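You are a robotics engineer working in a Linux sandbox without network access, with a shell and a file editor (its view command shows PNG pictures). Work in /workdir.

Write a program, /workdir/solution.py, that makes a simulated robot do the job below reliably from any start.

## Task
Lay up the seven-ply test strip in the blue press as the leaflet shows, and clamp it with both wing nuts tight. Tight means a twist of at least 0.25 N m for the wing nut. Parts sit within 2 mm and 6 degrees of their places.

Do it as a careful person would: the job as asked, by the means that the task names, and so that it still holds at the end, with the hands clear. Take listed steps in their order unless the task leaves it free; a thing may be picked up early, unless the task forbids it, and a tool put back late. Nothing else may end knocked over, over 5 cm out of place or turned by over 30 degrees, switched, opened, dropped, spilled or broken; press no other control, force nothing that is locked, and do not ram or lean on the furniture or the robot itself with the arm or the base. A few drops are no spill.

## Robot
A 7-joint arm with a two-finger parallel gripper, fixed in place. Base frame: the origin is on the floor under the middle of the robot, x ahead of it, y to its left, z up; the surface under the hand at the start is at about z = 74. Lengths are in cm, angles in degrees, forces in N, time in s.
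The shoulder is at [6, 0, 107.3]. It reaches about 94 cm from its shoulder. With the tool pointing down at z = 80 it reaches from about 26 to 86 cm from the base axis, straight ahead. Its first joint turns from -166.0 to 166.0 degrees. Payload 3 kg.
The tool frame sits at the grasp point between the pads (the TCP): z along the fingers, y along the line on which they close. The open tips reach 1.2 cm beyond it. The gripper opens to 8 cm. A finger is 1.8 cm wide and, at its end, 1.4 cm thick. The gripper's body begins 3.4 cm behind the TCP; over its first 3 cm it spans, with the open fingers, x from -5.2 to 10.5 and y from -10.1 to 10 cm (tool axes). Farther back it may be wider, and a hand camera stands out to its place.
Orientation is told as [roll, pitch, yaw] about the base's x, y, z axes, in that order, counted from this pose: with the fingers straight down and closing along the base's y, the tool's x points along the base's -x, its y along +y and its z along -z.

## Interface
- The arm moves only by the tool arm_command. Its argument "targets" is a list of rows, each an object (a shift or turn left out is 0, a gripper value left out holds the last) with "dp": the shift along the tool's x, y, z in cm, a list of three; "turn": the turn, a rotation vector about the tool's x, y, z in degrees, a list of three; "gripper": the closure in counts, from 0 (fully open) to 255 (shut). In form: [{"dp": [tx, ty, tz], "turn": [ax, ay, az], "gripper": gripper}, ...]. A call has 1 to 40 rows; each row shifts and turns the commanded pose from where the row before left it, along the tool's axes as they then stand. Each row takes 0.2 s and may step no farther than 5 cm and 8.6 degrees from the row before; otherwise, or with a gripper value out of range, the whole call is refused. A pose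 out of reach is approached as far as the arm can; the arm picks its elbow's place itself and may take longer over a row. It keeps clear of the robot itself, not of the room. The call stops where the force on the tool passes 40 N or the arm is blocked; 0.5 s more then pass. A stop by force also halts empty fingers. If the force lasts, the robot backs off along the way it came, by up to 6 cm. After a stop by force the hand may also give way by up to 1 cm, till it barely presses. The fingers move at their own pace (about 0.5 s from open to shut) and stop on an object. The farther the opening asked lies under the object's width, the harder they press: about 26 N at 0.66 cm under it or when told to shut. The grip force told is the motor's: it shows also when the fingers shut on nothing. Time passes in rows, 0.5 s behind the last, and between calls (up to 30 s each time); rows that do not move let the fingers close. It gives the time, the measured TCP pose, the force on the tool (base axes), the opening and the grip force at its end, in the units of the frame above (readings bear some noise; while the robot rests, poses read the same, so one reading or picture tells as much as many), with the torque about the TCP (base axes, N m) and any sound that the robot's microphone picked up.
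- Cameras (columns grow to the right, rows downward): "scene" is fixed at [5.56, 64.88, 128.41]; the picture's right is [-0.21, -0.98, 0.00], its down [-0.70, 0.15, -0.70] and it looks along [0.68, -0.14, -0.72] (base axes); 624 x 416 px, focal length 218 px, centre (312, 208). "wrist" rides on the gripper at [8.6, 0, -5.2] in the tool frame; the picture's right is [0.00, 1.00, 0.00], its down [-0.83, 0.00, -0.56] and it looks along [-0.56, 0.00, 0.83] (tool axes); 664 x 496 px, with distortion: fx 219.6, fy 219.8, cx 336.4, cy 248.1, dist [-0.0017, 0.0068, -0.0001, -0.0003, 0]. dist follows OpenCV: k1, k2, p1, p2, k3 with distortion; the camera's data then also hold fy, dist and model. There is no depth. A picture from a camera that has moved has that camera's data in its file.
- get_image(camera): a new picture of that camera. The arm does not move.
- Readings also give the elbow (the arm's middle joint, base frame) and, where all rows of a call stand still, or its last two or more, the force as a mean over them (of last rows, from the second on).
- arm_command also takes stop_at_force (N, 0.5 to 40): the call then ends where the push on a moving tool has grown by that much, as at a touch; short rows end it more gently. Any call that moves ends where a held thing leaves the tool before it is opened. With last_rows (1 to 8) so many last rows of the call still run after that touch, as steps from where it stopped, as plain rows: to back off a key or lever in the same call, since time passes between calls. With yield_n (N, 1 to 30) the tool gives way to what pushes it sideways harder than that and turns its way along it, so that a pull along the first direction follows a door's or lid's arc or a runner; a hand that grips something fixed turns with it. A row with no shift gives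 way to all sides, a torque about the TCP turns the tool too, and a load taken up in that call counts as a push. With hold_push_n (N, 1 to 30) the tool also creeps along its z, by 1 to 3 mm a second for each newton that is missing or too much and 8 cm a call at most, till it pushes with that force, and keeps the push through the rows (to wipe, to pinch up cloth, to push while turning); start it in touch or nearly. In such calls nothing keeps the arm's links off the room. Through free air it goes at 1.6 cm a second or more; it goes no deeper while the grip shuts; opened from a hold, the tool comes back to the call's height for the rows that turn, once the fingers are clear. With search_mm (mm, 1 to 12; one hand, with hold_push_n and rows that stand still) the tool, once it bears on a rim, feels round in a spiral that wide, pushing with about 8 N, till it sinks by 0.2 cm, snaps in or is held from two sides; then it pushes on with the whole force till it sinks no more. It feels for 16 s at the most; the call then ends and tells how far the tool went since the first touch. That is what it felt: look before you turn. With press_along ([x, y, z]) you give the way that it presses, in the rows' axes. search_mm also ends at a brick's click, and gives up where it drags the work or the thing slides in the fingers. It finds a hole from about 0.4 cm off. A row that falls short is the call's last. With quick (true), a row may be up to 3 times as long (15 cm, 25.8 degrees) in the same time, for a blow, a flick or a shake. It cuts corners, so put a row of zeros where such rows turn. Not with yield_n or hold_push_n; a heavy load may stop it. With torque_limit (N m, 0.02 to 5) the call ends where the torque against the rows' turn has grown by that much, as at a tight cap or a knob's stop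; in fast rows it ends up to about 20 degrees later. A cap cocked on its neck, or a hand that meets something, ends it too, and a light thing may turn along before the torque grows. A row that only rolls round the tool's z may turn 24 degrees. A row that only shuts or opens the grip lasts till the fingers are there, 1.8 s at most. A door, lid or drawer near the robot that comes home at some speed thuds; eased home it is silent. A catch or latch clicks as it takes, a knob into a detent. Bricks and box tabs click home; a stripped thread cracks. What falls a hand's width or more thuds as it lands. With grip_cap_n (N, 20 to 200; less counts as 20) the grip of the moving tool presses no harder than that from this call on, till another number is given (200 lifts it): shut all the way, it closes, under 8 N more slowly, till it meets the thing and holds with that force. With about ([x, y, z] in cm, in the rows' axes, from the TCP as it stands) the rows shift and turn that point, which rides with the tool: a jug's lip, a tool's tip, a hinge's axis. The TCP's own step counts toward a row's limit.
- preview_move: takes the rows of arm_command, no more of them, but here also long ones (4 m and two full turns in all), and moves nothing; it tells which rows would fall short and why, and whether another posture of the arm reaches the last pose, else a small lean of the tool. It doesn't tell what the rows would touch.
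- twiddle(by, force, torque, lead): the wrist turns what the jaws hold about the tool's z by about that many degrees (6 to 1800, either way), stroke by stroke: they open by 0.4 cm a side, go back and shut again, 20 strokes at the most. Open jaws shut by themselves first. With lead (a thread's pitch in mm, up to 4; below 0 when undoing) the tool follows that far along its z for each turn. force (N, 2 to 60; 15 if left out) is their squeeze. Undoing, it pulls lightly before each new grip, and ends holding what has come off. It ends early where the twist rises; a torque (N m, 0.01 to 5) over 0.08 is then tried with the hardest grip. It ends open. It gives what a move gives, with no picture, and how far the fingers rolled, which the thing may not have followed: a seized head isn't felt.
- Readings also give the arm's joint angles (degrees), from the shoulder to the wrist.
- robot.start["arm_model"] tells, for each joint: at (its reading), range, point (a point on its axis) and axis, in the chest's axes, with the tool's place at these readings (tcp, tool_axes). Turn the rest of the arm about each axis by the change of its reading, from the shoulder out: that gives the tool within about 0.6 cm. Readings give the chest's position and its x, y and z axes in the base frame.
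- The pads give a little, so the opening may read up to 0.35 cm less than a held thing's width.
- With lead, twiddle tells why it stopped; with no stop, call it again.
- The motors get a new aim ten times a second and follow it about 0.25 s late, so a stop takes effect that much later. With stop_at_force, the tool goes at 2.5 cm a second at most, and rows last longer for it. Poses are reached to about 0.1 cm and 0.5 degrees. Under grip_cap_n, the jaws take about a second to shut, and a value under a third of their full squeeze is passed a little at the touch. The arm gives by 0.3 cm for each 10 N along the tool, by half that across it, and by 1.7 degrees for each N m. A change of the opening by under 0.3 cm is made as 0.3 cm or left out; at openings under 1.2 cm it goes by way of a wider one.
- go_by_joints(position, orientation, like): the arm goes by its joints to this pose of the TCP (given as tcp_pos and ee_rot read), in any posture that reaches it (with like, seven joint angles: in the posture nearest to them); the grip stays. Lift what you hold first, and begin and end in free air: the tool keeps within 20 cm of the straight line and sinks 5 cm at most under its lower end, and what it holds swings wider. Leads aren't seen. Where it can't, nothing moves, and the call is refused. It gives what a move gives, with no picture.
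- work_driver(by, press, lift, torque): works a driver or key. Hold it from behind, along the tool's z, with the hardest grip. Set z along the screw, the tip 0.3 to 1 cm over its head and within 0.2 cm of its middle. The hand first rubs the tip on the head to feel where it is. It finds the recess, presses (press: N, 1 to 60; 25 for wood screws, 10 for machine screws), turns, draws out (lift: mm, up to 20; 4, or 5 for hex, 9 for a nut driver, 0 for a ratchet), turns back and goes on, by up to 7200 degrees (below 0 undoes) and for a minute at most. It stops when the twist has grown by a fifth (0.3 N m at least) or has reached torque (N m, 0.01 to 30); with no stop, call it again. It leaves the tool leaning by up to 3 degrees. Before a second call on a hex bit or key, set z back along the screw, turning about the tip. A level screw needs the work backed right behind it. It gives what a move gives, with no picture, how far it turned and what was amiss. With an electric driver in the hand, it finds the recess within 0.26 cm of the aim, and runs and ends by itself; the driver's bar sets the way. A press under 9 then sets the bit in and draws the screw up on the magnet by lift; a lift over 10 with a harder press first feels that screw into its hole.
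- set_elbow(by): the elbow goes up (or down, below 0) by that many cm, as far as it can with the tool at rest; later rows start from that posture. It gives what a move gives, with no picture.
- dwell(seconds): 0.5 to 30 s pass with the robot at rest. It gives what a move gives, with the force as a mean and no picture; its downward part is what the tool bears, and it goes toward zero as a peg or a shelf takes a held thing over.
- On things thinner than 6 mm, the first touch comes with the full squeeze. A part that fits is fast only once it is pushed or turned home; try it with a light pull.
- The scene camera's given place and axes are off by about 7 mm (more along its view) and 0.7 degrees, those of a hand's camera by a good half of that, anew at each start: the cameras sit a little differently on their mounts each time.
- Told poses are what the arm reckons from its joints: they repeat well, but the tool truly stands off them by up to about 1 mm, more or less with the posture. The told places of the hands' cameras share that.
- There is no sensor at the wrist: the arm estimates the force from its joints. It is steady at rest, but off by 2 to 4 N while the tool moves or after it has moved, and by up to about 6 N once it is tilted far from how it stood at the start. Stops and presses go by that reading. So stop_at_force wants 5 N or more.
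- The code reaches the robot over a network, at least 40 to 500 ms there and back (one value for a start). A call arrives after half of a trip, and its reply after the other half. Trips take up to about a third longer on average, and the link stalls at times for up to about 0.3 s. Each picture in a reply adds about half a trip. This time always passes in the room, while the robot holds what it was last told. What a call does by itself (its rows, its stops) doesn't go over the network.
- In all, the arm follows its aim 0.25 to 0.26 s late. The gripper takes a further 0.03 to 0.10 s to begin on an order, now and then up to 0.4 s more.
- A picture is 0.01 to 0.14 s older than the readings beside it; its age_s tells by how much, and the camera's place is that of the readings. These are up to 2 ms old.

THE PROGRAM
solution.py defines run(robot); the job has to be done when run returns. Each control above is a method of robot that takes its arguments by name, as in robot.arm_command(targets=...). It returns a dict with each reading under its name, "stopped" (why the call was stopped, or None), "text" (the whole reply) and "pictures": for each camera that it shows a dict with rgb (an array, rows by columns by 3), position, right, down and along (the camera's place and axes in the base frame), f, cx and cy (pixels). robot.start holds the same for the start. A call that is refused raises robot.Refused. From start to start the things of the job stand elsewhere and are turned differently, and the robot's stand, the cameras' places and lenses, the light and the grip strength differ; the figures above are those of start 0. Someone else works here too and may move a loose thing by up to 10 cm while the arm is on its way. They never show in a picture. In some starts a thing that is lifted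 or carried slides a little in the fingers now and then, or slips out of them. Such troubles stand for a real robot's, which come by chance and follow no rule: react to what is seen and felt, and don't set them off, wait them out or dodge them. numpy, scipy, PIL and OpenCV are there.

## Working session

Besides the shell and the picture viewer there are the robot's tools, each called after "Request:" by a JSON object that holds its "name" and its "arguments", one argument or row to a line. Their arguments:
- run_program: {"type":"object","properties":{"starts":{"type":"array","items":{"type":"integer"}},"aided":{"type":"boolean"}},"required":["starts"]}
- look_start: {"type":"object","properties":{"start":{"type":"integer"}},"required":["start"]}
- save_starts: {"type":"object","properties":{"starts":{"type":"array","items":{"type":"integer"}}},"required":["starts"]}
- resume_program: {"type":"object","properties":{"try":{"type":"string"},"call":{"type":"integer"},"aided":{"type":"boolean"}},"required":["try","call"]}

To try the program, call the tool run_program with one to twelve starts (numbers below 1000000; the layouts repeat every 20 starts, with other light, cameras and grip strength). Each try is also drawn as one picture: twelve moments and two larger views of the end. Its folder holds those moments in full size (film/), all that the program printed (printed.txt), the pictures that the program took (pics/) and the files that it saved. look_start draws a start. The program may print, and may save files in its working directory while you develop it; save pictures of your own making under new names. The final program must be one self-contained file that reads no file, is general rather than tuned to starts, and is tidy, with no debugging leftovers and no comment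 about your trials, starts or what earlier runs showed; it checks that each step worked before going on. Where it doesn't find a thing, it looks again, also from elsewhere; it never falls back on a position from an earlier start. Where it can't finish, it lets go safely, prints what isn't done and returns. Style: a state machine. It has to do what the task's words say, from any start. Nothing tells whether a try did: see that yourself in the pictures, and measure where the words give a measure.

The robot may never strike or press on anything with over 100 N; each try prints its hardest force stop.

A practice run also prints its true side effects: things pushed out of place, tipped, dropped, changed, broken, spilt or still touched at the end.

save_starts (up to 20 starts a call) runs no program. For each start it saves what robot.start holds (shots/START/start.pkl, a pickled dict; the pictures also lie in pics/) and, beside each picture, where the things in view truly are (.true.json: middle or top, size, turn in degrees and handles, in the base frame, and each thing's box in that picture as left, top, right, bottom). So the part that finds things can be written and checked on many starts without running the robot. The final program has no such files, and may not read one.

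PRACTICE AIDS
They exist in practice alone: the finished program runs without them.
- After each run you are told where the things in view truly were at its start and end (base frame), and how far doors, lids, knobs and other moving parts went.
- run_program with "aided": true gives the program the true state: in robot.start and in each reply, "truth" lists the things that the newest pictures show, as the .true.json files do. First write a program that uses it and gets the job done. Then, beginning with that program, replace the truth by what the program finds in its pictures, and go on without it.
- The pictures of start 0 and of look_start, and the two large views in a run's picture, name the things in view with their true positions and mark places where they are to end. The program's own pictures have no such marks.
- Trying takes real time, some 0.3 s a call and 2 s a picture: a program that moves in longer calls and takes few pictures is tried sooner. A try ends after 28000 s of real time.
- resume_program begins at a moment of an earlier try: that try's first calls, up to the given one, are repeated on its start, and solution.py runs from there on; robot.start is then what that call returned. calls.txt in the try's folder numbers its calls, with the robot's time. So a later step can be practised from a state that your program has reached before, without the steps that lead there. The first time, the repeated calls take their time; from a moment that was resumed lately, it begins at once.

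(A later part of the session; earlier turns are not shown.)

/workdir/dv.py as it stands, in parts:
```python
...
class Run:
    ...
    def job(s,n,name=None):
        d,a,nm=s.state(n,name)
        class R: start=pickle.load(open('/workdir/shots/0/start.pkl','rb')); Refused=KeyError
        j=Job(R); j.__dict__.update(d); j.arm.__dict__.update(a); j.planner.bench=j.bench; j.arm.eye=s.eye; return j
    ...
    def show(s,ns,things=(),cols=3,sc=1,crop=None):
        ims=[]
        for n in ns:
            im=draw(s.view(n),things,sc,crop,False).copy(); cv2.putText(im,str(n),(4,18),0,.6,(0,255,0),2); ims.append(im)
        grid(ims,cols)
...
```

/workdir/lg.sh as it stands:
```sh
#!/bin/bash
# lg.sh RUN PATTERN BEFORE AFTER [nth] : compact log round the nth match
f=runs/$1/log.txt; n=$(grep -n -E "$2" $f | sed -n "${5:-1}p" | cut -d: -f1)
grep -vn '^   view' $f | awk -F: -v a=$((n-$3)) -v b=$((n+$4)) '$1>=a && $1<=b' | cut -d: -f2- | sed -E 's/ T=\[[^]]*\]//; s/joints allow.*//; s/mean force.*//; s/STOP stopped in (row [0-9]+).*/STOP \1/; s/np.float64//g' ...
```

Request:
{"name": "run_program", "arguments": {
  "starts": [109,116,104,100,101,103,105,106,114,119]
}}

```text
start 109: the program ran to its end; ended at 1815 s after 826 calls; force stops 1, the hardest at 40 N; side effects: none; picture: runs/029_start109/film.png
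truly, at the start (base frame, cm): face veneer middle [66.6, 7.5, 75.9], turned -52.0 degrees; crossband middle [1.7, 54.7, 76.0], turned -43.0 degrees; crossband middle [8.7, 48.7, 76.0], turned -41.0 degrees; crossband middle [15.7, 42.8, 76.0], turned -42.0 degrees; core veneer middle [72.9, 12.8, 75.9], turned -50.0 degrees; crossband middle [7.0, 61.0, 76.0], turned -38.0 degrees; crossband middle [14.0, 55.0, 76.0], turned -40.0 degrees; crossband middle [21.0, 49.1, 76.0], turned -40.0 degrees; core veneer middle [85.7, 23.0, 75.9], turned -51.0 degrees; crossband middle [12.4, 67.3, 76.0], turned -43.0 degrees; crossband middle [19.4, 61.4, 76.0], turned -42.0 degrees; crossband middle [26.4, 55.4, 76.0], turned -39.0 degrees; face veneer middle [79.2, 18.1, 75.9], turned -51.0 degrees; pressure plate middle [57.6, 40.0, 74.5], turned -51.0 degrees; clamp beam middle [34.1, 27.3, 75.5], turned -58.0 degrees; thick washer middle [16.7, 76.0, 75.8], turned -44.0 degrees
truly, at the end (base frame, cm): face veneer middle [45.6, 37.2, 75.9], turned -45.0 degrees; crossband middle [40.6, 42.2, 76.9], turned -45.0 degrees; crossband middle [45.6, 37.2, 76.3], turned -45.0 degrees; crossband middle [40.6, 42.2, 76.3], turned -45.0 degrees; core veneer middle [45.6, 37.1, 76.6], turned -45.0 degrees; crossband middle [40.6, 42.2, 77.6], turned -45.0 degrees; crossband middle [50.6, 32.1, 76.3], turned 135.0 degrees; core veneer middle [45.7, 37.1, 77.2], turned -45.0 degrees; crossband middle [50.6, 32.1, 77.5], turned 135.0 degrees; crossband middle [45.5, 37.2, 77.6], turned -45.0 degrees; crossband middle [50.6, 32.1, 76.9], turned 135.0 degrees; pressure plate middle [45.6, 37.2, 78.5], turned -45.0 degrees; clamp beam middle [45.6, 37.2, 80.5], turned -45.0 degrees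; thick washer middle [35.9, 46.9, 82.2], turned -67.0 degrees; wing nut middle [35.9, 46.9, 83.7], turned -129.0 degrees; leaflet middle [62.2, 57.7, 87.3], turned -43.0 degrees
laid 19 t 1814.7 ['the move was stopped: stopped in row 4: the held thing left ', 'the thread has not caught', 'the move was stopped: stopped in row 2: the held thing left ', 'the thread has not caught', 'the move was stopped: stopped in row 2: the force on the too', 'the move was stopped: stopped in row 2: the held thing left ']

start 116: the program ran to its end; ended at 1641 s after 838 calls; force stops 0; side effects: none; picture: runs/029_start116/film.png
truly, at the start (base frame, cm): face veneer middle [53.4, -46.5, 75.9], turned -102.0 degrees; crossband middle [48.0, 31.0, 76.0], turned -90.0 degrees; crossband middle [48.4, 21.8, 76.0], turned -88.0 degrees; crossband middle [48.8, 12.6, 76.0], turned -89.0 degrees; core veneer middle [61.4, -47.9, 75.9], turned -100.0 degrees; crossband middle [56.3, 31.3, 76.0], turned -85.0 degrees; crossband middle [56.7, 22.1, 76.0], turned -87.0 degrees; crossband middle [57.1, 12.9, 76.0], turned -87.0 degrees; core veneer middle [77.5, -51.1, 75.9], turned -101.0 degrees; crossband middle [64.6, 31.7, 76.0], turned -90.0 degrees; crossband middle [65.0, 22.5, 76.0], turned -89.0 degrees; crossband middle [65.4, 13.3, 76.0], turned -86.0 degrees; face veneer middle [69.5, -49.3, 75.9], turned -101.0 degrees; pressure plate middle [49.2, -14.3, 74.5], turned -79.0 degrees; clamp beam middle [58.1, -10.7, 75.5], turned -89.0 degrees; thick washer middle [75.9, 27.4, 75.8], turned -94.0 degrees
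truly, at the end (base frame, cm): face veneer middle [68.6, -16.0, 75.9], turned -90.0 degrees; crossband middle [68.5, -23.1, 76.3], turned 90.0 degrees; crossband middle [68.5, -15.9, 76.3], turned -90.0 degrees; crossband middle [68.5, -8.9, 76.3], turned -90.0 degrees; core veneer middle [68.5, -16.0, 76.6], turned -90.0 degrees; crossband middle [68.5, -23.1, 76.9], turned 90.0 degrees; crossband middle [68.6, -15.9, 76.9], turned -90.0 degrees; crossband middle [68.5, -8.9, 76.9], turned -90.0 degrees; core veneer middle [68.5, -16.0, 77.2], turned -90.0 degrees; crossband middle [68.5, -23.1, 77.6], turned 90.0 degrees; crossband middle [68.5, -15.9, 77.5], turned -90.0 degrees; crossband middle [68.5, -8.9, 77.5], turned -90.0 degrees; face veneer middle [68.5, -16.0, 77.9], turned -90.0 degrees; pressure plate middle [68.5, -16.0, 78.5], turned -90.0 degrees; clamp beam middle [68.6, -16.1, 80.5], turned -90.0 degrees; thick washer middle [68.5, -2.2, 82.2], turned -124.0 degrees
laid 19 t 1640.9 ['the move was stopped: stopped in row 3: the held thing left ', 'the move was stopped: the held thing left the tool; the comm', 'the wing nut is not where it was']

start 104: the program ran to its end; ended at 750 s after 377 calls; force stops 0; side effects: none; picture: runs/029_start104/film.png
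truly, at the start (base frame, cm): face veneer middle [66.5, 7.9, 75.9], turned -62.0 degrees; crossband middle [11.0, 62.1, 76.0], turned -51.0 degrees; crossband middle [17.1, 55.2, 76.0], turned -49.0 degrees; crossband middle [23.2, 48.3, 76.0], turned -50.0 degrees; core veneer middle [73.6, 12.0, 75.9], turned -60.0 degrees; crossband middle [17.3, 67.6, 76.0], turned -46.0 degrees; crossband middle [23.3, 60.7, 76.0], turned -48.0 degrees; crossband middle [29.4, 53.7, 76.0], turned -49.0 degrees; core veneer middle [88.0, 20.0, 75.9], turned -61.0 degrees; crossband middle [23.5, 73.1, 76.0], turned -51.0 degrees; crossband middle [29.6, 66.1, 76.0], turned -50.0 degrees; crossband middle [35.6, 59.2, 76.0], turned -47.0 degrees; face veneer middle [80.7, 16.2, 75.9], turned -61.0 degrees; pressure plate middle [36.3, 33.4, 74.5], turned -41.0 degrees; clamp beam middle [49.0, 33.1, 75.5], turned -51.0 degrees; thick washer middle [29.9, 82.2, 75.8], turned -40.0 degrees
truly, at the end (base frame, cm): face veneer middle [66.5, 7.9, 75.9], turned -62.0 degrees; crossband middle [11.0, 62.1, 76.0], turned -51.0 degrees; crossband middle [17.1, 55.2, 76.0], turned -49.0 degrees; crossband middle [23.2, 48.3, 76.0], turned -50.0 degrees; core veneer middle [73.6, 12.0, 75.9], turned -60.0 degrees; crossband middle [17.3, 67.6, 76.0], turned -46.0 degrees; crossband middle [23.3, 60.7, 76.0], turned -48.0 degrees; crossband middle [29.4, 53.7, 76.0], turned -49.0 degrees; core veneer middle [88.0, 20.0, 75.9], turned -61.0 degrees; crossband middle [23.5, 73.1, 76.0], turned -51.0 degrees; crossband middle [29.6, 66.1, 76.0], turned -50.0 degrees; crossband middle [35.6, 59.2, 76.0], turned -47.0 degrees; face veneer middle [80.7, 16.2, 75.9], turned -61.0 degrees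; pressure plate middle [36.3, 33.4, 74.5], turned -41.0 degrees; clamp beam middle [49.0, 33.1, 75.5], turned -51.0 degrees; thick washer middle [29.9, 82.2, 75.8], turned -40.0 degrees
Not done: face veneer of ply 1, crossband 1 of ply 2, crossband 2 of ply 2, crossband 3 of ply 2, core veneer of ply 3, crossband 1 of ply 4, crossband 2 of ply 4, crossband 3 of ply 4, core veneer of ply 5, crossband 1 of ply 6, crossband 2 of ply 6, crossband 3 of ply 6, face veneer of ply 7, pressure plate, clamp beam, washer 1, washer 2, wing nut 1, wing nut 2, tightening the nuts.
laid 0 t 749.4 ['the press is out of reach', 'the press is out of reach', 'the press is out of reach', 'the press is out of reach', 'the press is out of reach', 'the press is out of reach', 'the press is out of reach', 'the press is out of reach', 'the press is out of reach', 'the press is out of reach', 'the press is out of reach', 'the press is out of reach', 'the press is out of reach', 'the press is out of reach', 'the press is out of reach']

start 100: the program ran to its end; ended at 1506 s after 727 calls; force stops 0; side effects: none; picture: runs/029_start100/film.png
truly, at the start (base frame, cm): face veneer middle [66.5, -4.2, 75.9], turned -51.0 degrees; crossband middle [10.3, 50.8, 76.0], turned -43.0 degrees; crossband middle [17.2, 44.8, 76.0], turned -41.0 degrees; crossband middle [24.2, 38.8, 76.0], turned -42.0 degrees; core veneer middle [72.7, 1.1, 75.9], turned -49.0 degrees; crossband middle [15.7, 57.1, 76.0], turned -38.0 degrees; crossband middle [22.6, 51.1, 76.0], turned -40.0 degrees; crossband middle [29.6, 45.0, 76.0], turned -41.0 degrees; core veneer middle [85.3, 11.6, 75.9], turned -50.0 degrees; crossband middle [21.1, 63.3, 76.0], turned -43.0 degrees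; crossband middle [28.1, 57.3, 76.0], turned -42.0 degrees; crossband middle [35.0, 51.3, 76.0], turned -39.0 degrees; face veneer middle [78.8, 6.6, 75.9], turned -50.0 degrees; pressure plate middle [42.3, 21.0, 74.5], turned -39.0 degrees; clamp beam middle [45.4, 28.3, 75.5], turned -45.0 degrees; thick washer middle [28.2, 73.4, 75.8], turned -33.0 degrees
truly, at the end (base frame, cm): face veneer middle [56.2, 33.6, 75.9], turned -45.0 degrees; crossband middle [61.2, 28.6, 76.3], turned 135.0 degrees; crossband middle [56.2, 33.7, 76.3], turned -45.0 degrees; crossband middle [51.2, 38.6, 76.3], turned -45.0 degrees; core veneer middle [56.2, 33.6, 76.6], turned -45.0 degrees; crossband middle [61.2, 28.6, 76.9], turned 135.0 degrees; crossband middle [56.2, 33.7, 76.9], turned -45.0 degrees; crossband middle [51.2, 38.6, 76.9], turned -45.0 degrees; core veneer middle [56.2, 33.6, 77.2], turned -45.0 degrees; crossband middle [61.2, 28.6, 77.6], turned 135.0 degrees; crossband middle [56.1, 33.6, 77.6], turned -45.0 degrees; crossband middle [51.2, 38.6, 77.6], turned -45.0 degrees; face veneer middle [56.2, 33.6, 77.9], turned -45.0 degrees; pressure plate middle [56.2, 33.6, 78.5], turned -45.0 degrees; clamp beam middle [56.2, 33.6, 80.5], turned -45.0 degrees; thick washer middle [66.0, 23.8, 82.2], turned -108.0 degrees
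laid 19 t 1505.6 ['the washer 2 does not lie right']

start 101: the program ran to its end; ended at 1644 s after 751 calls; force stops 0; side effects: none; picture: runs/029_start101/film.png
truly, at the start (base frame, cm): face veneer middle [66.9, -2.8, 75.9], turned -34.0 degrees; crossband middle [6.0, 58.8, 76.0], turned -52.0 degrees; crossband middle [12.0, 51.8, 76.0], turned -50.0 degrees; crossband middle [18.0, 44.8, 76.0], turned -51.0 degrees; core veneer middle [71.3, 4.1, 75.9], turned -32.0 degrees; crossband middle [12.4, 64.2, 76.0], turned -47.0 degrees; crossband middle [18.3, 57.2, 76.0], turned -49.0 degrees; crossband middle [24.3, 50.2, 76.0], turned -49.0 degrees; core veneer middle [80.3, 17.8, 75.9], turned -33.0 degrees; crossband middle [18.7, 69.6, 76.0], turned -52.0 degrees; crossband middle [24.6, 62.6, 76.0], turned -51.0 degrees; crossband middle [30.6, 55.6, 76.0], turned -48.0 degrees; face veneer middle [75.6, 11.1, 75.9], turned -33.0 degrees; pressure plate middle [40.2, 23.2, 74.5], turned -44.0 degrees; clamp beam middle [45.9, 29.2, 75.5], turned -50.0 degrees; wing nut middle [37.9, 50.4, 75.3], turned -11.0 degrees
truly, at the end (base frame, cm): pressure plate middle [52.8, 37.1, 78.5], turned -45.0 degrees; clamp beam middle [52.7, 37.1, 80.5], turned -45.0 degrees; thick washer middle [42.9, 46.8, 82.2], turned -61.0 degrees; wing nut middle [62.4, 27.4, 83.7], turned 68.0 degrees; wing nut middle [42.9, 46.9, 83.7], turned -174.0 degrees; nut board middle [32.5, 70.0, 74.8], turned -44.0 degrees; wide stick board middle [18.3, 57.2, 74.9], turned -49.0 degrees; leaflet middle [74.7, 50.5, 87.3], turned -46.0 degrees
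laid 19 t 1643.5 []

start 103: the program ran to its end; ended at 1519 s after 786 calls; force stops 0; side effects: none; picture: runs/029_start103/film.png
truly, at the start (base frame, cm): face veneer middle [42.3, -40.4, 75.9], turned -86.0 degrees; crossband middle [37.4, 39.7, 76.0], turned -90.0 degrees; crossband middle [37.7, 30.6, 76.0], turned -88.0 degrees; crossband middle [38.1, 21.4, 76.0], turned -89.0 degrees; core veneer middle [50.4, -39.5, 75.9], turned -84.0 degrees; crossband middle [45.7, 40.0, 76.0], turned -86.0 degrees; crossband middle [46.0, 30.9, 76.0], turned -87.0 degrees; crossband middle [46.4, 21.7, 76.0], turned -88.0 degrees; core veneer middle [66.8, -38.1, 75.9], turned -85.0 degrees; crossband middle [54.0, 40.3, 76.0], turned -90.0 degrees; crossband middle [54.3, 31.1, 76.0], turned -89.0 degrees; crossband middle [54.6, 22.0, 76.0], turned -86.0 degrees; face veneer middle [58.6, -38.6, 75.9], turned -85.0 degrees; pressure plate middle [41.3, 1.5, 74.5], turned -90.0 degrees; clamp beam middle [49.2, -2.4, 75.5], turned -89.0 degrees; thick washer middle [77.3, 39.3, 75.8], turned -84.0 degrees
truly, at the end (base frame, cm): face veneer middle [58.6, -6.0, 75.9], turned -90.0 degrees; crossband middle [58.5, 1.1, 76.9], turned -90.0 degrees; crossband middle [58.6, -5.9, 76.3], turned -90.0 degrees; core veneer middle [58.5, -6.0, 76.6], turned -90.0 degrees; crossband middle [58.5, -5.9, 76.9], turned -90.0 degrees; core veneer middle [58.5, -5.9, 77.2], turned -90.0 degrees; face veneer middle [58.5, -5.9, 77.9], turned -90.0 degrees; pressure plate middle [58.5, -6.0, 78.5], turned -90.0 degrees; clamp beam middle [58.5, -6.0, 80.5], turned -90.0 degrees; thick washer middle [58.4, 7.8, 82.3], turned -115.0 degrees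; wing nut middle [58.5, 7.8, 83.7], turned -16.0 degrees; wide stick board middle [46.0, 30.9, 74.9], turned -88.0 degrees; leaflet middle [85.9, -7.5, 87.3], turned -79.0 degrees; nut board middle [78.3, 29.3, 74.8], turned -84.0 degrees
laid 19 t 1518.9 ['the wing nut is not where it was']

start 105: the program ran to its end; ended at 1512 s after 719 calls; force stops 0; side effects: none; picture: runs/029_start105/film.png
truly, at the start (base frame, cm): face veneer middle [41.6, -32.9, 75.9], turned -74.0 degrees; crossband middle [33.8, 57.6, 76.0], turned -91.0 degrees; crossband middle [34.1, 48.4, 76.0], turned -89.0 degrees; crossband middle [34.3, 39.2, 76.0], turned -90.0 degrees; core veneer middle [49.4, -30.4, 75.9], turned -72.0 degrees; crossband middle [42.1, 57.8, 76.0], turned -86.0 degrees; crossband middle [42.4, 48.6, 76.0], turned -88.0 degrees; crossband middle [42.6, 39.4, 76.0], turned -88.0 degrees; core veneer middle [65.1, -25.7, 75.9], turned -73.0 degrees; crossband middle [50.4, 58.0, 76.0], turned -91.0 degrees; crossband middle [50.7, 48.8, 76.0], turned -90.0 degrees; crossband middle [50.9, 39.6, 76.0], turned -87.0 degrees; face veneer middle [57.2, -27.8, 75.9], turned -73.0 degrees; pressure plate middle [34.0, 3.0, 74.5], turned -98.0 degrees; clamp beam middle [43.3, 8.5, 75.5], turned -88.0 degrees; thick washer middle [62.4, 58.7, 75.8], turned -93.0 degrees
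truly, at the end (base frame, cm): core veneer middle [53.5, 9.0, 76.6], turned -90.0 degrees; crossband middle [53.5, 9.1, 77.5], turned -90.0 degrees; crossband middle [53.5, 16.1, 77.5], turned -90.0 degrees; crossband middle [53.5, 9.1, 76.9], turned -90.0 degrees; pressure plate middle [53.5, 9.1, 78.5], turned -90.0 degrees; clamp beam middle [53.5, 9.0, 80.5], turned -90.0 degrees; thick washer middle [53.5, 22.8, 82.2], turned -121.0 degrees; wing nut middle [53.5, 22.8, 83.7], turned -72.0 degrees; leaflet middle [83.7, 9.9, 87.3], turned -99.0 degrees; nut board middle [61.9, 48.8, 74.8], turned -93.0 degrees; wide stick board middle [42.4, 48.6, 74.9], turned -88.0 degrees
laid 19 t 1512.0 []

start 106: the program ran to its end; ended at 1492 s after 761 calls; force stops 0; side effects: none; picture: runs/029_start106/film.png
truly, at the start (base frame, cm): face veneer middle [58.2, 3.5, 75.9], turned -71.0 degrees; crossband middle [-1.4, 59.3, 76.0], turned -52.0 degrees; crossband middle [4.6, 52.4, 76.0], turned -49.0 degrees; crossband middle [10.7, 45.4, 76.0], turned -50.0 degrees; core veneer middle [65.9, 6.4, 75.9], turned -69.0 degrees; crossband middle [4.9, 64.7, 76.0], turned -47.0 degrees; crossband middle [10.9, 57.8, 76.0], turned -48.0 degrees; crossband middle [16.9, 50.8, 76.0], turned -49.0 degrees; core veneer middle [81.3, 12.0, 75.9], turned -70.0 degrees; crossband middle [11.2, 70.2, 76.0], turned -51.0 degrees; crossband middle [17.2, 63.2, 76.0], turned -51.0 degrees; crossband middle [23.2, 56.3, 76.0], turned -47.0 degrees; face veneer middle [73.5, 9.4, 75.9], turned -70.0 degrees; pressure plate middle [27.8, 27.4, 74.5], turned -48.0 degrees; clamp beam middle [39.9, 27.4, 75.5], turned -40.0 degrees; thick washer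 middle [25.8, 74.9, 75.8], turned -48.0 degrees
truly, at the end (base frame, cm): face veneer middle [45.6, 37.2, 75.9], turned -45.0 degrees; crossband middle [45.6, 37.2, 76.9], turned -45.0 degrees; crossband middle [45.5, 37.2, 76.3], turned -45.0 degrees; crossband middle [40.6, 42.2, 76.3], turned -45.0 degrees; core veneer middle [45.6, 37.1, 76.6], turned -45.0 degrees; crossband middle [40.6, 42.2, 77.6], turned -45.0 degrees; crossband middle [40.6, 42.1, 76.9], turned -45.0 degrees; crossband middle [45.6, 37.2, 77.6], turned -45.0 degrees; face veneer middle [45.6, 37.2, 77.9], turned -45.0 degrees; pressure plate middle [45.6, 37.1, 78.5], turned -45.0 degrees; clamp beam middle [45.6, 37.2, 80.5], turned -45.0 degrees; thick washer middle [35.8, 46.9, 82.2], turned -63.0 degrees; wing nut middle [55.4, 27.4, 83.7], turned 83.0 degrees; wing nut middle [35.9, 46.9, 83.7], turned 41.0 degrees; nut board middle [32.4, 67.4, 74.8], turned -48.0 degrees; leaflet middle [66.2, 58.1, 87.3], turned -49.0 degrees
laid 19 t 1491.8 []

start 114: the program ran to its end; ended at 1354 s after 674 calls; force stops 0; side effects: none; picture: runs/029_start114/film.png
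truly, at the start (base frame, cm): face veneer middle [55.0, 4.4, 75.9], turned -51.0 degrees; crossband middle [-1.0, 55.9, 76.0], turned -43.0 degrees; crossband middle [6.0, 50.0, 76.0], turned -40.0 degrees; crossband middle [13.0, 44.1, 76.0], turned -41.0 degrees; core veneer middle [61.2, 9.7, 75.9], turned -49.0 degrees; crossband middle [4.3, 62.3, 76.0], turned -38.0 degrees; crossband middle [11.4, 56.3, 76.0], turned -40.0 degrees; crossband middle [18.4, 50.4, 76.0], turned -40.0 degrees; core veneer middle [73.8, 20.2, 75.9], turned -50.0 degrees; crossband middle [9.7, 68.6, 76.0], turned -43.0 degrees; crossband middle [16.7, 62.7, 76.0], turned -42.0 degrees; crossband middle [23.8, 56.8, 76.0], turned -39.0 degrees; face veneer middle [67.4, 15.2, 75.9], turned -50.0 degrees; pressure plate middle [29.7, 22.5, 74.5], turned -51.0 degrees; clamp beam middle [35.7, 28.4, 75.5], turned 131.0 degrees; thick washer middle [15.9, 78.1, 75.8], turned -45.0 degrees
truly, at the end (base frame, cm): crossband middle [42.0, 40.7, 76.3], turned -45.0 degrees; crossband middle [37.1, 45.7, 76.3], turned -45.0 degrees; core veneer middle [42.0, 40.7, 76.6], turned -45.0 degrees; crossband middle [37.1, 45.7, 77.6], turned -45.0 degrees; crossband middle [42.0, 40.7, 76.9], turned -45.0 degrees; core veneer middle [42.0, 40.7, 77.2], turned -45.0 degrees; crossband middle [42.0, 40.7, 77.6], turned -45.0 degrees; face veneer middle [42.0, 40.7, 77.9], turned -45.0 degrees; pressure plate middle [42.1, 40.6, 78.5], turned -45.0 degrees; clamp beam middle [42.1, 40.7, 80.5], turned 135.0 degrees; thick washer middle [51.9, 30.9, 82.2], turned -90.0 degrees; thick washer middle [32.3, 50.4, 82.2], turned -59.0 degrees; wing nut middle [32.3, 50.4, 83.7], turned 130.0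 degrees; wing nut middle [51.8, 30.9, 83.7], turned 172.0 degrees; wide stick board middle [11.4, 56.3, 74.9], turned -40.0 degrees; nut board middle [23.0, 71.1, 74.8], turned -45.0 degrees
laid 19 t 1353.5 []

start 119: the program ran to its end; ended at 1482 s after 709 calls; force stops 0; side effects: none; picture: runs/029_start119/film.png
truly, at the start (base frame, cm): face veneer middle [69.1, -6.8, 75.9], turned -24.0 degrees; crossband middle [3.6, 52.5, 76.0], turned -49.0 degrees; crossband middle [10.0, 45.9, 76.0], turned -46.0 degrees; crossband middle [16.4, 39.3, 76.0], turned -47.0 degrees; core veneer middle [72.3, 0.8, 75.9], turned -23.0 degrees; crossband middle [9.6, 58.3, 76.0], turned -44.0 degrees; crossband middle [16.0, 51.7, 76.0], turned -46.0 degrees; crossband middle [22.4, 45.0, 76.0], turned -46.0 degrees; core veneer middle [78.9, 15.8, 75.9], turned -24.0 degrees; crossband middle [15.6, 64.0, 76.0], turned -49.0 degrees; crossband middle [22.0, 57.4, 76.0], turned -48.0 degrees; crossband middle [28.3, 50.8, 76.0], turned -44.0 degrees; face veneer middle [75.3, 8.4, 75.9], turned -24.0 degrees; pressure plate middle [35.4, 19.5, 74.5], turned -39.0 degrees; clamp beam middle [39.8, 27.2, 75.5], turned -44.0 degrees; wing nut middle [37.3, 52.9, 75.8], turned 162.0 degrees
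truly, at the end (base frame, cm): crossband middle [49.1, 33.7, 76.3], turned -45.0 degrees; crossband middle [44.2, 38.6, 76.3], turned -45.0 degrees; core veneer middle [49.2, 33.6, 76.6], turned -45.0 degrees; crossband middle [49.1, 33.7, 76.9], turned -45.0 degrees; core veneer middle [49.2, 33.6, 77.2], turned -45.0 degrees; face veneer middle [49.1, 33.6, 77.9], turned -45.0 degrees; pressure plate middle [49.1, 33.6, 78.5], turned -45.0 degrees; clamp beam middle [49.2, 33.6, 80.5], turned -45.0 degrees; thick washer middle [39.3, 43.4, 82.3], turned -59.0 degrees; wing nut middle [58.9, 23.8, 83.7], turned 44.0 degrees; wing nut middle [39.4, 43.3, 83.7], turned -149.0 degrees; leaflet middle [65.0, 54.0, 87.3], turned -43.0 degrees; nut board middle [30.3, 63.4, 74.8], turned -44.0 degrees; wide stick board middle [16.0, 51.7, 74.9], turned -46.0 degrees
laid 19 t 1482.0 []
```

```bash
cd /workdir; for d in runs/029_*; do echo -n "$d: "; grep -h "^  gauge" $d/log.txt | head -2 | tr '\n' ' '; echo " leant: $(grep -c leant $d/log.txt)"; done; grep -n "^  press\|^  leaflet\|TROUBLE\|^== " runs/029_start104/log.txt | head -12 | cut -c1-150
```

```text
runs/029_start100:   gauge 1 -0.0 1.322   gauge 0 0.01 1.902  leant: 0
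runs/029_start101:   gauge 1 -0.071 1.326   gauge 0 -0.075 1.888  leant: 0
runs/029_start103:   gauge 1 0.066 1.33   gauge 0 0.007 1.905  leant: 0
runs/029_start104:  leant: 0
runs/029_start105:   gauge 1 0.116 1.34   gauge 0 0.027 1.915  leant: 0
runs/029_start106:   gauge 1 0.074 1.329   gauge 0 -0.048 1.899  leant: 0
runs/029_start109:   gauge 1 -0.007 1.34   gauge 0 -0.011 1.913  leant: 0
runs/029_start114:   gauge 1 0.088 1.333   gauge 0 -0.02 1.891  leant: 0
runs/029_start116:   gauge 1 0.06 1.34   gauge 0 -0.085 1.91  leant: 0
runs/029_start119:   gauge 1 0.07 1.326   gauge 0 -0.009 1.895  leant: 0
1:== survey [0 laid] after call 0 t=0 cpu=1
34:== calibrate [0 laid] after call 11 t=14 cpu=14
57:  press [ 56.15  40.67  75.76   0.08   0.09 135.  ] [(180, 0.88), (208, 1.0), (180, 0.81), (248, 0.71), (0, 0)]
58:  leaflet [ -2.06 -13.33  11.53 -60.09  -1.93   0.83] [(154, 0.2), (364, 0.44), (137, 0.21), (0, 0), (0, 0)]
59:== sound_bed [0 laid] after call 25 t=47 cpu=16
60:  TROUBLE the press is out of reach
61:== recover [0 laid] after call 25 t=47 cpu=16
62:== survey [0 laid] after call 25 t=47 cpu=16
95:== calibrate [0 laid] after call 36 t=63 cpu=29
118:  press [ 56.11  40.65  75.79  -0.02   0.04 135.04] [(180, 0.86), (208, 0.93), (180, 0.6), (248, 0.9), (0, 0)]
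119:  leaflet [ -1.96 -13.52  11.17 -59.95  -1.59   1.11] [(155, 0.15), (359, 0.47), (136, 0.13), (0, 0), (0, 0)]
120:== sound_bed [0 laid] after call 50 t=95 cpu=32
```

```bash
cd /workdir && W=175 ./lg.sh 029_start109 'thread has not caught' 22 60 | grep -v "view\|pic\|spot"
```

```text
   #505 arm t=1011 p=[31.47, 31.64, 75.66] r=[-0.2, 0.0, 109.3] F=[0.6, -1.1, 1.8] w=6.69 g=0  
   #506 arm t=1012 p=[31.47, 31.63, 75.65] r=[-0.2, 0.0, 109.3] F=[0.7, -0.6, 1.7] w=5.34 g=21  
   #507 arm t=1014 p=[31.38, 31.61, 87.58] r=[-0.2, 0.1, 109.3] F=[0.7, -0.6, -0.3] w=5.34 g=21  
== carry [17 laid] after call 507 t=1014 cpu=176
  in hand [ 0.01  0.02 -0.04  0.   -0.   -0.  ] 0.91 
   #509 go_ t=1020 p=[35.81, 46.92, 87.62] r=[-0.1, -0.1, -105.2] F=[0.4, -0.7, 0.6] w=5.34 g=21  
  in hand [-0.01 -0.09 -0.02 -0.   -0.    0.  ] 0.88 
== start_thread [17 laid] after call 510 t=1020 cpu=177
   #511 arm t=1022 p=[35.91, 46.96, 85.47] r=[-0.1, -0.1, -105.2] F=[1.0, -0.6, 0.6] w=5.34 g=21  
   #512 arm t=1023 p=[35.9, 46.95, 85.46] r=[-0.1, -0.1, -105.2] F=[1.3, -0.6, 1.3] w=5.34 g=21  
   #513 arm t=1024 p=[35.91, 46.96, 85.49] r=[-0.1, -0.1, -105.2] F=[3.1, -0.5, 0.6] w=5.34 g=21  
   #514 arm t=1025 p=[35.91, 46.97, 85.46] r=[-0.1, -0.1, -105.2] F=[1.3, 0.1, 2.2] w=5.34 g=21  
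   #515 arm t=1026 p=[35.82, 46.92, 85.54] r=[-0.1, -0.1, -105.2] F=[1.7, -0.1, 0.1] w=5.34 g=21  
   #516 arm t=1029 p=[35.77, 46.89, 85.03] r=[-0.1, -0.1, -105.2] F=[1.8, -0.4, 2.2] w=5.34 g=21 STOP row 8
  touch [ 0.02  0.09  1.    0.07  0.12 29.84]
   #517 arm t=1037 p=[35.84, 46.9, 84.89] r=[-0.1, -0.1, -15.1] F=[-1.0, -4.3, 4.2] w=5.34 g=21  
  first [ -0.12   0.04   0.86  -0.04   0.17 119.94]
   #518 arm t=1040 p=[35.86, 46.92, 85.11] r=[-0.2, 0.0, -15.2] F=[1.0, -3.6, -9.9] w=5.34 g=21  
  TROUBLE the thread has not caught
== recover [17 laid] after call 518 t=1040 cpu=177
   #519 dwe t=1041 p=[35.86, 46.92, 85.11] r=[-0.2, 0.0, -15.2] F=[1.0, -3.6, -10.0] w=5.34 g=21  
   #520 arm t=1042 p=[35.93, 47.03, 87.58] r=[0.1, -0.1, -15.2] F=[0.7, 0.1, 0.1] w=0.00 g=16 STOP row 2
  TROUBLE the move was stopped: stopped in row 2: the held thing left the tool; the commanded pose is now the measured one
== recover [17 laid] after call 520 t=1042 cpu=177
   #521 dwe t=1044 p=[35.93, 47.03, 87.57] r=[0.0, -0.1, -15.2] F=[0.6, 0.0, 0.5] w=0.00 g=16  
== search [17 laid] after call 521 t=1044 cpu=177
   #522 arm t=1045 p=[35.93, 47.03, 87.57] r=[0.0, -0.1, -15.2] F=[0.5, 0.0, 0.5] w=8.01 g=0  
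   #523 go_ t=1047 p=[35.95, 46.97, 92.02] r=[-0.1, 0.1, -22.4] F=[0.8, 0.2, 0.3] w=8.01 g=0  
   #525 go_ t=1051 p=[35.97, 47.04, 92.01] r=[0.1, 0.3, 57.5] F=[0.8, -0.9, 0.3] w=8.01 g=0  
   #527 go_ t=1054 p=[35.94, 47.07, 92.0] r=[-0.1, 0.0, 137.6] F=[2.0, 0.4, 0.5] w=8.01 g=0  
== choose [17 laid] after call 528 t=1054 cpu=191
== examine [17 laid] after call 528 t=1054 cpu=191
   #529 arm t=1069 p=[35.96, 47.06, 92.0] r=[-0.1, 0.0, 137.4] F=[1.9, 0.3, 0.6] w=8.01 g=0  
   #530 go_ t=1071 p=[33.95, 43.88, 90.66] r=[-10.1, -2.0, 137.5] F=[1.0, 0.5, 1.5] w=8.01 g=0  
   #531 go_ t=1072 p=[30.96, 39.31, 86.53] r=[-19.7, -3.3, 138.0] F=[1.2, -0.4, 0.6] w=8.01 g=0  
   #533 go_ t=1075 p=[33.79, 43.58, 90.62] r=[-6.5, -7.3, 98.1] F=[0.0, -0.6, 1.5] w=8.01 g=0  
   #534 go_ t=1077 p=[35.81, 46.86, 86.47] r=[0.2, 0.1, 57.3] F=[1.2, 0.1, 0.7] w=8.01 g=0  
   #536 go_ t=1080 p=[33.78, 43.5, 90.59] r=[6.6, -7.5, 16.8] F=[0.5, 1.1, 1.0] w=8.01 g=0  
   #537 go_ t=1082 p=[31.01, 39.32, 86.53] r=[19.8, -3.2, -23.3] F=[0.9, -0.3, 0.8] w=8.01 g=0  
  nut [35.77 46.87 83.3  -0.44 -0.65 75.13] tilt 0.7252887620713092 [35.75 46.87 84.5 ] 0.8256872938496651
== choose [17 laid] after call 538 t=1082 cpu=193
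== tick_off [17 laid] after call 538 t=1082 cpu=193
== choose [18 laid] after call 538 t=1082 cpu=193
== examine [18 laid] after call 538 t=1082 cpu=193
   #539 arm t=1085 p=[31.0, 39.34, 86.54] r=[19.7, -3.2, -23.1] F=[0.9, -0.6, 1.3] w=8.01 g=0  
   #540 go_ t=1086 p=[32.18, 45.61, 89.61] r=[14.8, -1.8, -20.2] F=[1.0, -0.5, 0.9] w=8.01 g=0  
   #541 go_ t=1088 p=[36.73, 58.86, 90.6] r=[10.0, -0.7, -17.9] F=[0.1, -1.9, 0.6] w=8.01 g=0  
   #542 go_ t=1091 p=[36.83, 70.82, 86.5] r=[-0.1, 0.1, -13.7] F=[0.9, -1.3, 0.8] w=8.01 g=0  
   #544 go_ t=1094 p=[35.21, 67.08, 86.55] r=[-0.1, -9.9, 66.5] F=[0.7, 0.2, 0.5] w=8.01 g=0  
   #546 go_ t=1097 p=[34.36, 64.83, 89.58] r=[-3.3, -3.8, 106.5] F=[2.1, 1.3, 0.4] w=8.01 g=0  
   #547 go_ t=1099 p=[36.83, 70.76, 86.42] r=[0.3, -0.1, 146.6] F=[0.7, -0.2, 2.0] w=8.01 g=0  
  nut [  37.58   69.45   74.95   34.42 -107.68 -105.69] tilt 90.93382680874446 [36.87 70.42 74.93] 0.9019630110617534
== choose [18 laid] after call 548 t=1099 cpu=196
```

```bash
cd /workdir && grep -h "^  leaflet" runs/022_start4/log.txt runs/029_start104/log.txt | cut -c1-150; for d in runs/029_* runs/024_*; do grep -h "^  leaflet" $d/log.txt | head -1| cut -c1-130; done; python - <<'E'
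from dv import *
r=Run('029_start104')
j=r.job(25,'sound_bed')
L=j.bench.leaflet
r.show([k for k in r.meta if k<=25][:9],[L],cols=3,sc=0.75)
E
```

```text
  leaflet [  0.18 -27.67  11.22 -59.88   0.65  -0.92] [(62, 1.0), (236, 0.86), (51, 1.0), (0, 0), (0, 0)]
  leaflet [ -2.06 -13.33  11.53 -60.09  -1.93   0.83] [(154, 0.2), (364, 0.44), (137, 0.21), (0, 0), (0, 0)]
  leaflet [ -1.96 -13.52  11.17 -59.95  -1.59   1.11] [(155, 0.15), (359, 0.47), (136, 0.13), (0, 0), (0, 0)]
  leaflet [ -1.87 -13.3   11.54 -59.94  -1.97   0.97] [(149, 0.22), (363, 0.52), (136, 0.1), (0, 0), (0, 0)]
  leaflet [ -2.02 -13.45  11.32 -60.01  -2.34   1.19] [(151, 0.17), (362, 0.46), (138, 0.18), (0, 0), (0, 0)]
  leaflet [ -2.04 -13.37  11.47 -60.04  -2.75   1.03] [(149, 0.21), (362, 0.48), (137, 0.2), (0, 0), (0, 0)]
  leaflet [ -1.88 -13.59  11.07 -60.05  -1.13   0.95] [(157, 0.15), (361, 0.48), (136, 0.13), (0, 0), (0, 0)]
  leaflet [ -2.07 -13.36  11.41 -59.86  -3.47   1.29] [(149, 0.23), (362, 0.53), (139, 0.18), (0, 0), (0, 0)]
  leaflet [ -1.81 -13.4   11.41 -59.99  -0.71   0.61] [(154, 0.18), (363, 0.46), (135, 0.21), (0, 0), (0, 0)]
  leaflet [ -1.93 -13.47  11.47 -60.01  -2.11   0.7 ] [(149, 0.18), (361, 0.48), (136, 0.12), (0, 0), (0, 0)]
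  leaflet [ -2.9  -13.6   11.14 -59.9   -0.76   0.92] [(163, 0.14), (361, 0.45), (136, 0.16), (0, 0), (0, 0)]
  leaflet [ -1.58 -13.41  11.35 -60.02  -1.56   1.16] [(152, 0.1), (362, 0.49), (136, 0.23), (0, 0), (0, 0)]
  leaflet [  2.47 -13.41  11.13 -60.08   1.08   0.7 ] [(142, 0.23), (361, 0.45), (146, 0.1), (0, 0), (0, 0)]
  leaflet [ -1.72 -13.65  11.01 -59.98  -0.3    0.95] [(159, 0.14), (359, 0.51), (137, 0.2), (0, 0), (0, 0)]
  leaflet [ -1.93 -13.41  11.39 -59.85  -1.94   1.18] [(153, 0.18), (362, 0.5), (136, 0.15), (0, 0), (0, 0)]
  leaflet [ -2.   -13.33  11.52 -59.77  -2.94   1.14] [(150, 0.21), (362, 0.52), (138, 0.14), (0, 0), (0, 0)]
  leaflet [ -8.63 -27.29  11.24 -59.92  -1.21   2.31] [(110, 1.0), (221, 0.69), (38, 0.87), (0, 0), (0, 0)]
  leaflet [ -5.96 -22.62  11.13 -59.85   0.75  -1.15] [(127, 1.0), (283, 0.93), (94, 1.0), (0, 0), (0, 0)]
  leaflet [ -1.99 -25.06  11.24 -59.66  -5.54   9.68] [(96, 1.0), (297, 0.98), (34, 1.0), (0, 0), (0, 0)]
  leaflet [ -2.06 -13.33  11.53 -60.09  -1.93   0.83] [(154, 0.2), (364, 0.44), (137, 0.21), (0, 0), (0, 0)]
  leaflet [  1.32 -27.83  11.25 -59.75   4.96  -8.52] [(88, 1.0), (317, 0.92), (113, 1.0), (0, 0), (0, 0)]
  leaflet [  0.34 -26.93  11.21 -59.85   1.98  -3.62] [(54, 1.0), (247, 0.93), (100, 1.0), (0, 0), (0, 0)]
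  leaflet [  2.59 -23.86  11.28 -60.07  -1.04   1.48] [(40, 1.0), (256, 0.96), (102, 1.0), (0, 0), (0, 0)]
  leaflet [ -3.31 -23.46  11.26 -60.03   3.41  -6.19] [(72, 0.92), (280, 0.91), (84, 1.0), (0, 0), (0, 0)]
  leaflet [ -0.35 -28.55  11.3  -59.99   0.54  -0.8 ] [(50, 1.0), (247, 0.89), (43, 1.0), (0, 0), (0, 0)]
  leaflet [  3.12 -23.27  11.17 -59.98  -1.04   1.63] [(94, 1.0), (315, 0.96), (121, 1.0), (0, 0), (0, 0)]
  leaflet [ -4.66 -27.56  11.23 -59.85  -1.71   2.93] [(107, 0.98), (246, 0.94), (49, 1.0), (0, 0), (0, 0)]
  leaflet [  1.02 -27.15  11.23 -59.51  -7.94  14.23] [(107, 1.0), (272, 0.96), (47, 1.0), (0, 0), (0, 0)]
  leaflet [ -6.77 -26.41  11.23 -59.86   2.38  -4.19] [(68, 1.0), (276, 1.0), (78, 1.0), (0, 0), (0, 0)]
  leaflet [  2.72 -23.84  11.22 -60.06  -0.86   1.48] [(48, 1.0), (275, 0.92), (109, 1.0), (0, 0), (0, 0)]
  leaflet [ -5.71 -25.62  11.41 -59.85   3.13  -6.01] [(58, 0.91), (262, 0.99), (78, 0.99), (0, 0), (0, 0)]
  leaflet [-11.67 -25.83  11.3  -59.56  -9.84  17.55] [(114, 0.97), (266, 1.0), (34, 1.0), (0, 0), (0, 0)]
  leaflet [ -5.7  -20.97  11.19 -59.79  -4.16   7.4 ] [(150, 1.0), (293, 0.99), (76, 0.99), (0, 0), (0, 0)]
  leaflet [ -1.82 -24.93  11.19 -59.96   3.22  -5.28] [(111, 1.0), (305, 0.95), (103, 1.0), (0, 0), (0, 0)]
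  leaflet [ -1.68 -27.13  11.18 -59.99  -0.42   0.29] [(59, 0.92), (273, 0.86), (71, 1.0), (0, 0), (0, 0)]
  leaflet [ -0.45 -28.53  11.29 -59.95   0.2   -0.7 ] [(50, 0.84), (246, 0.83), (45, 0.84), (0, 0), (0, 0)]
  leaflet [ -8.49 -23.11  11.2  -60.16  -3.16   5.39] [(109, 1.0), (306, 0.92), (88, 1.0), (0, 0), (0, 0)]
  leaflet [  3.28 -26.63  11.3  -59.85   0.28  -0.72] [(104, 1.0), (317, 0.93), (122, 1.0), (0, 0), (0, 0)]
```

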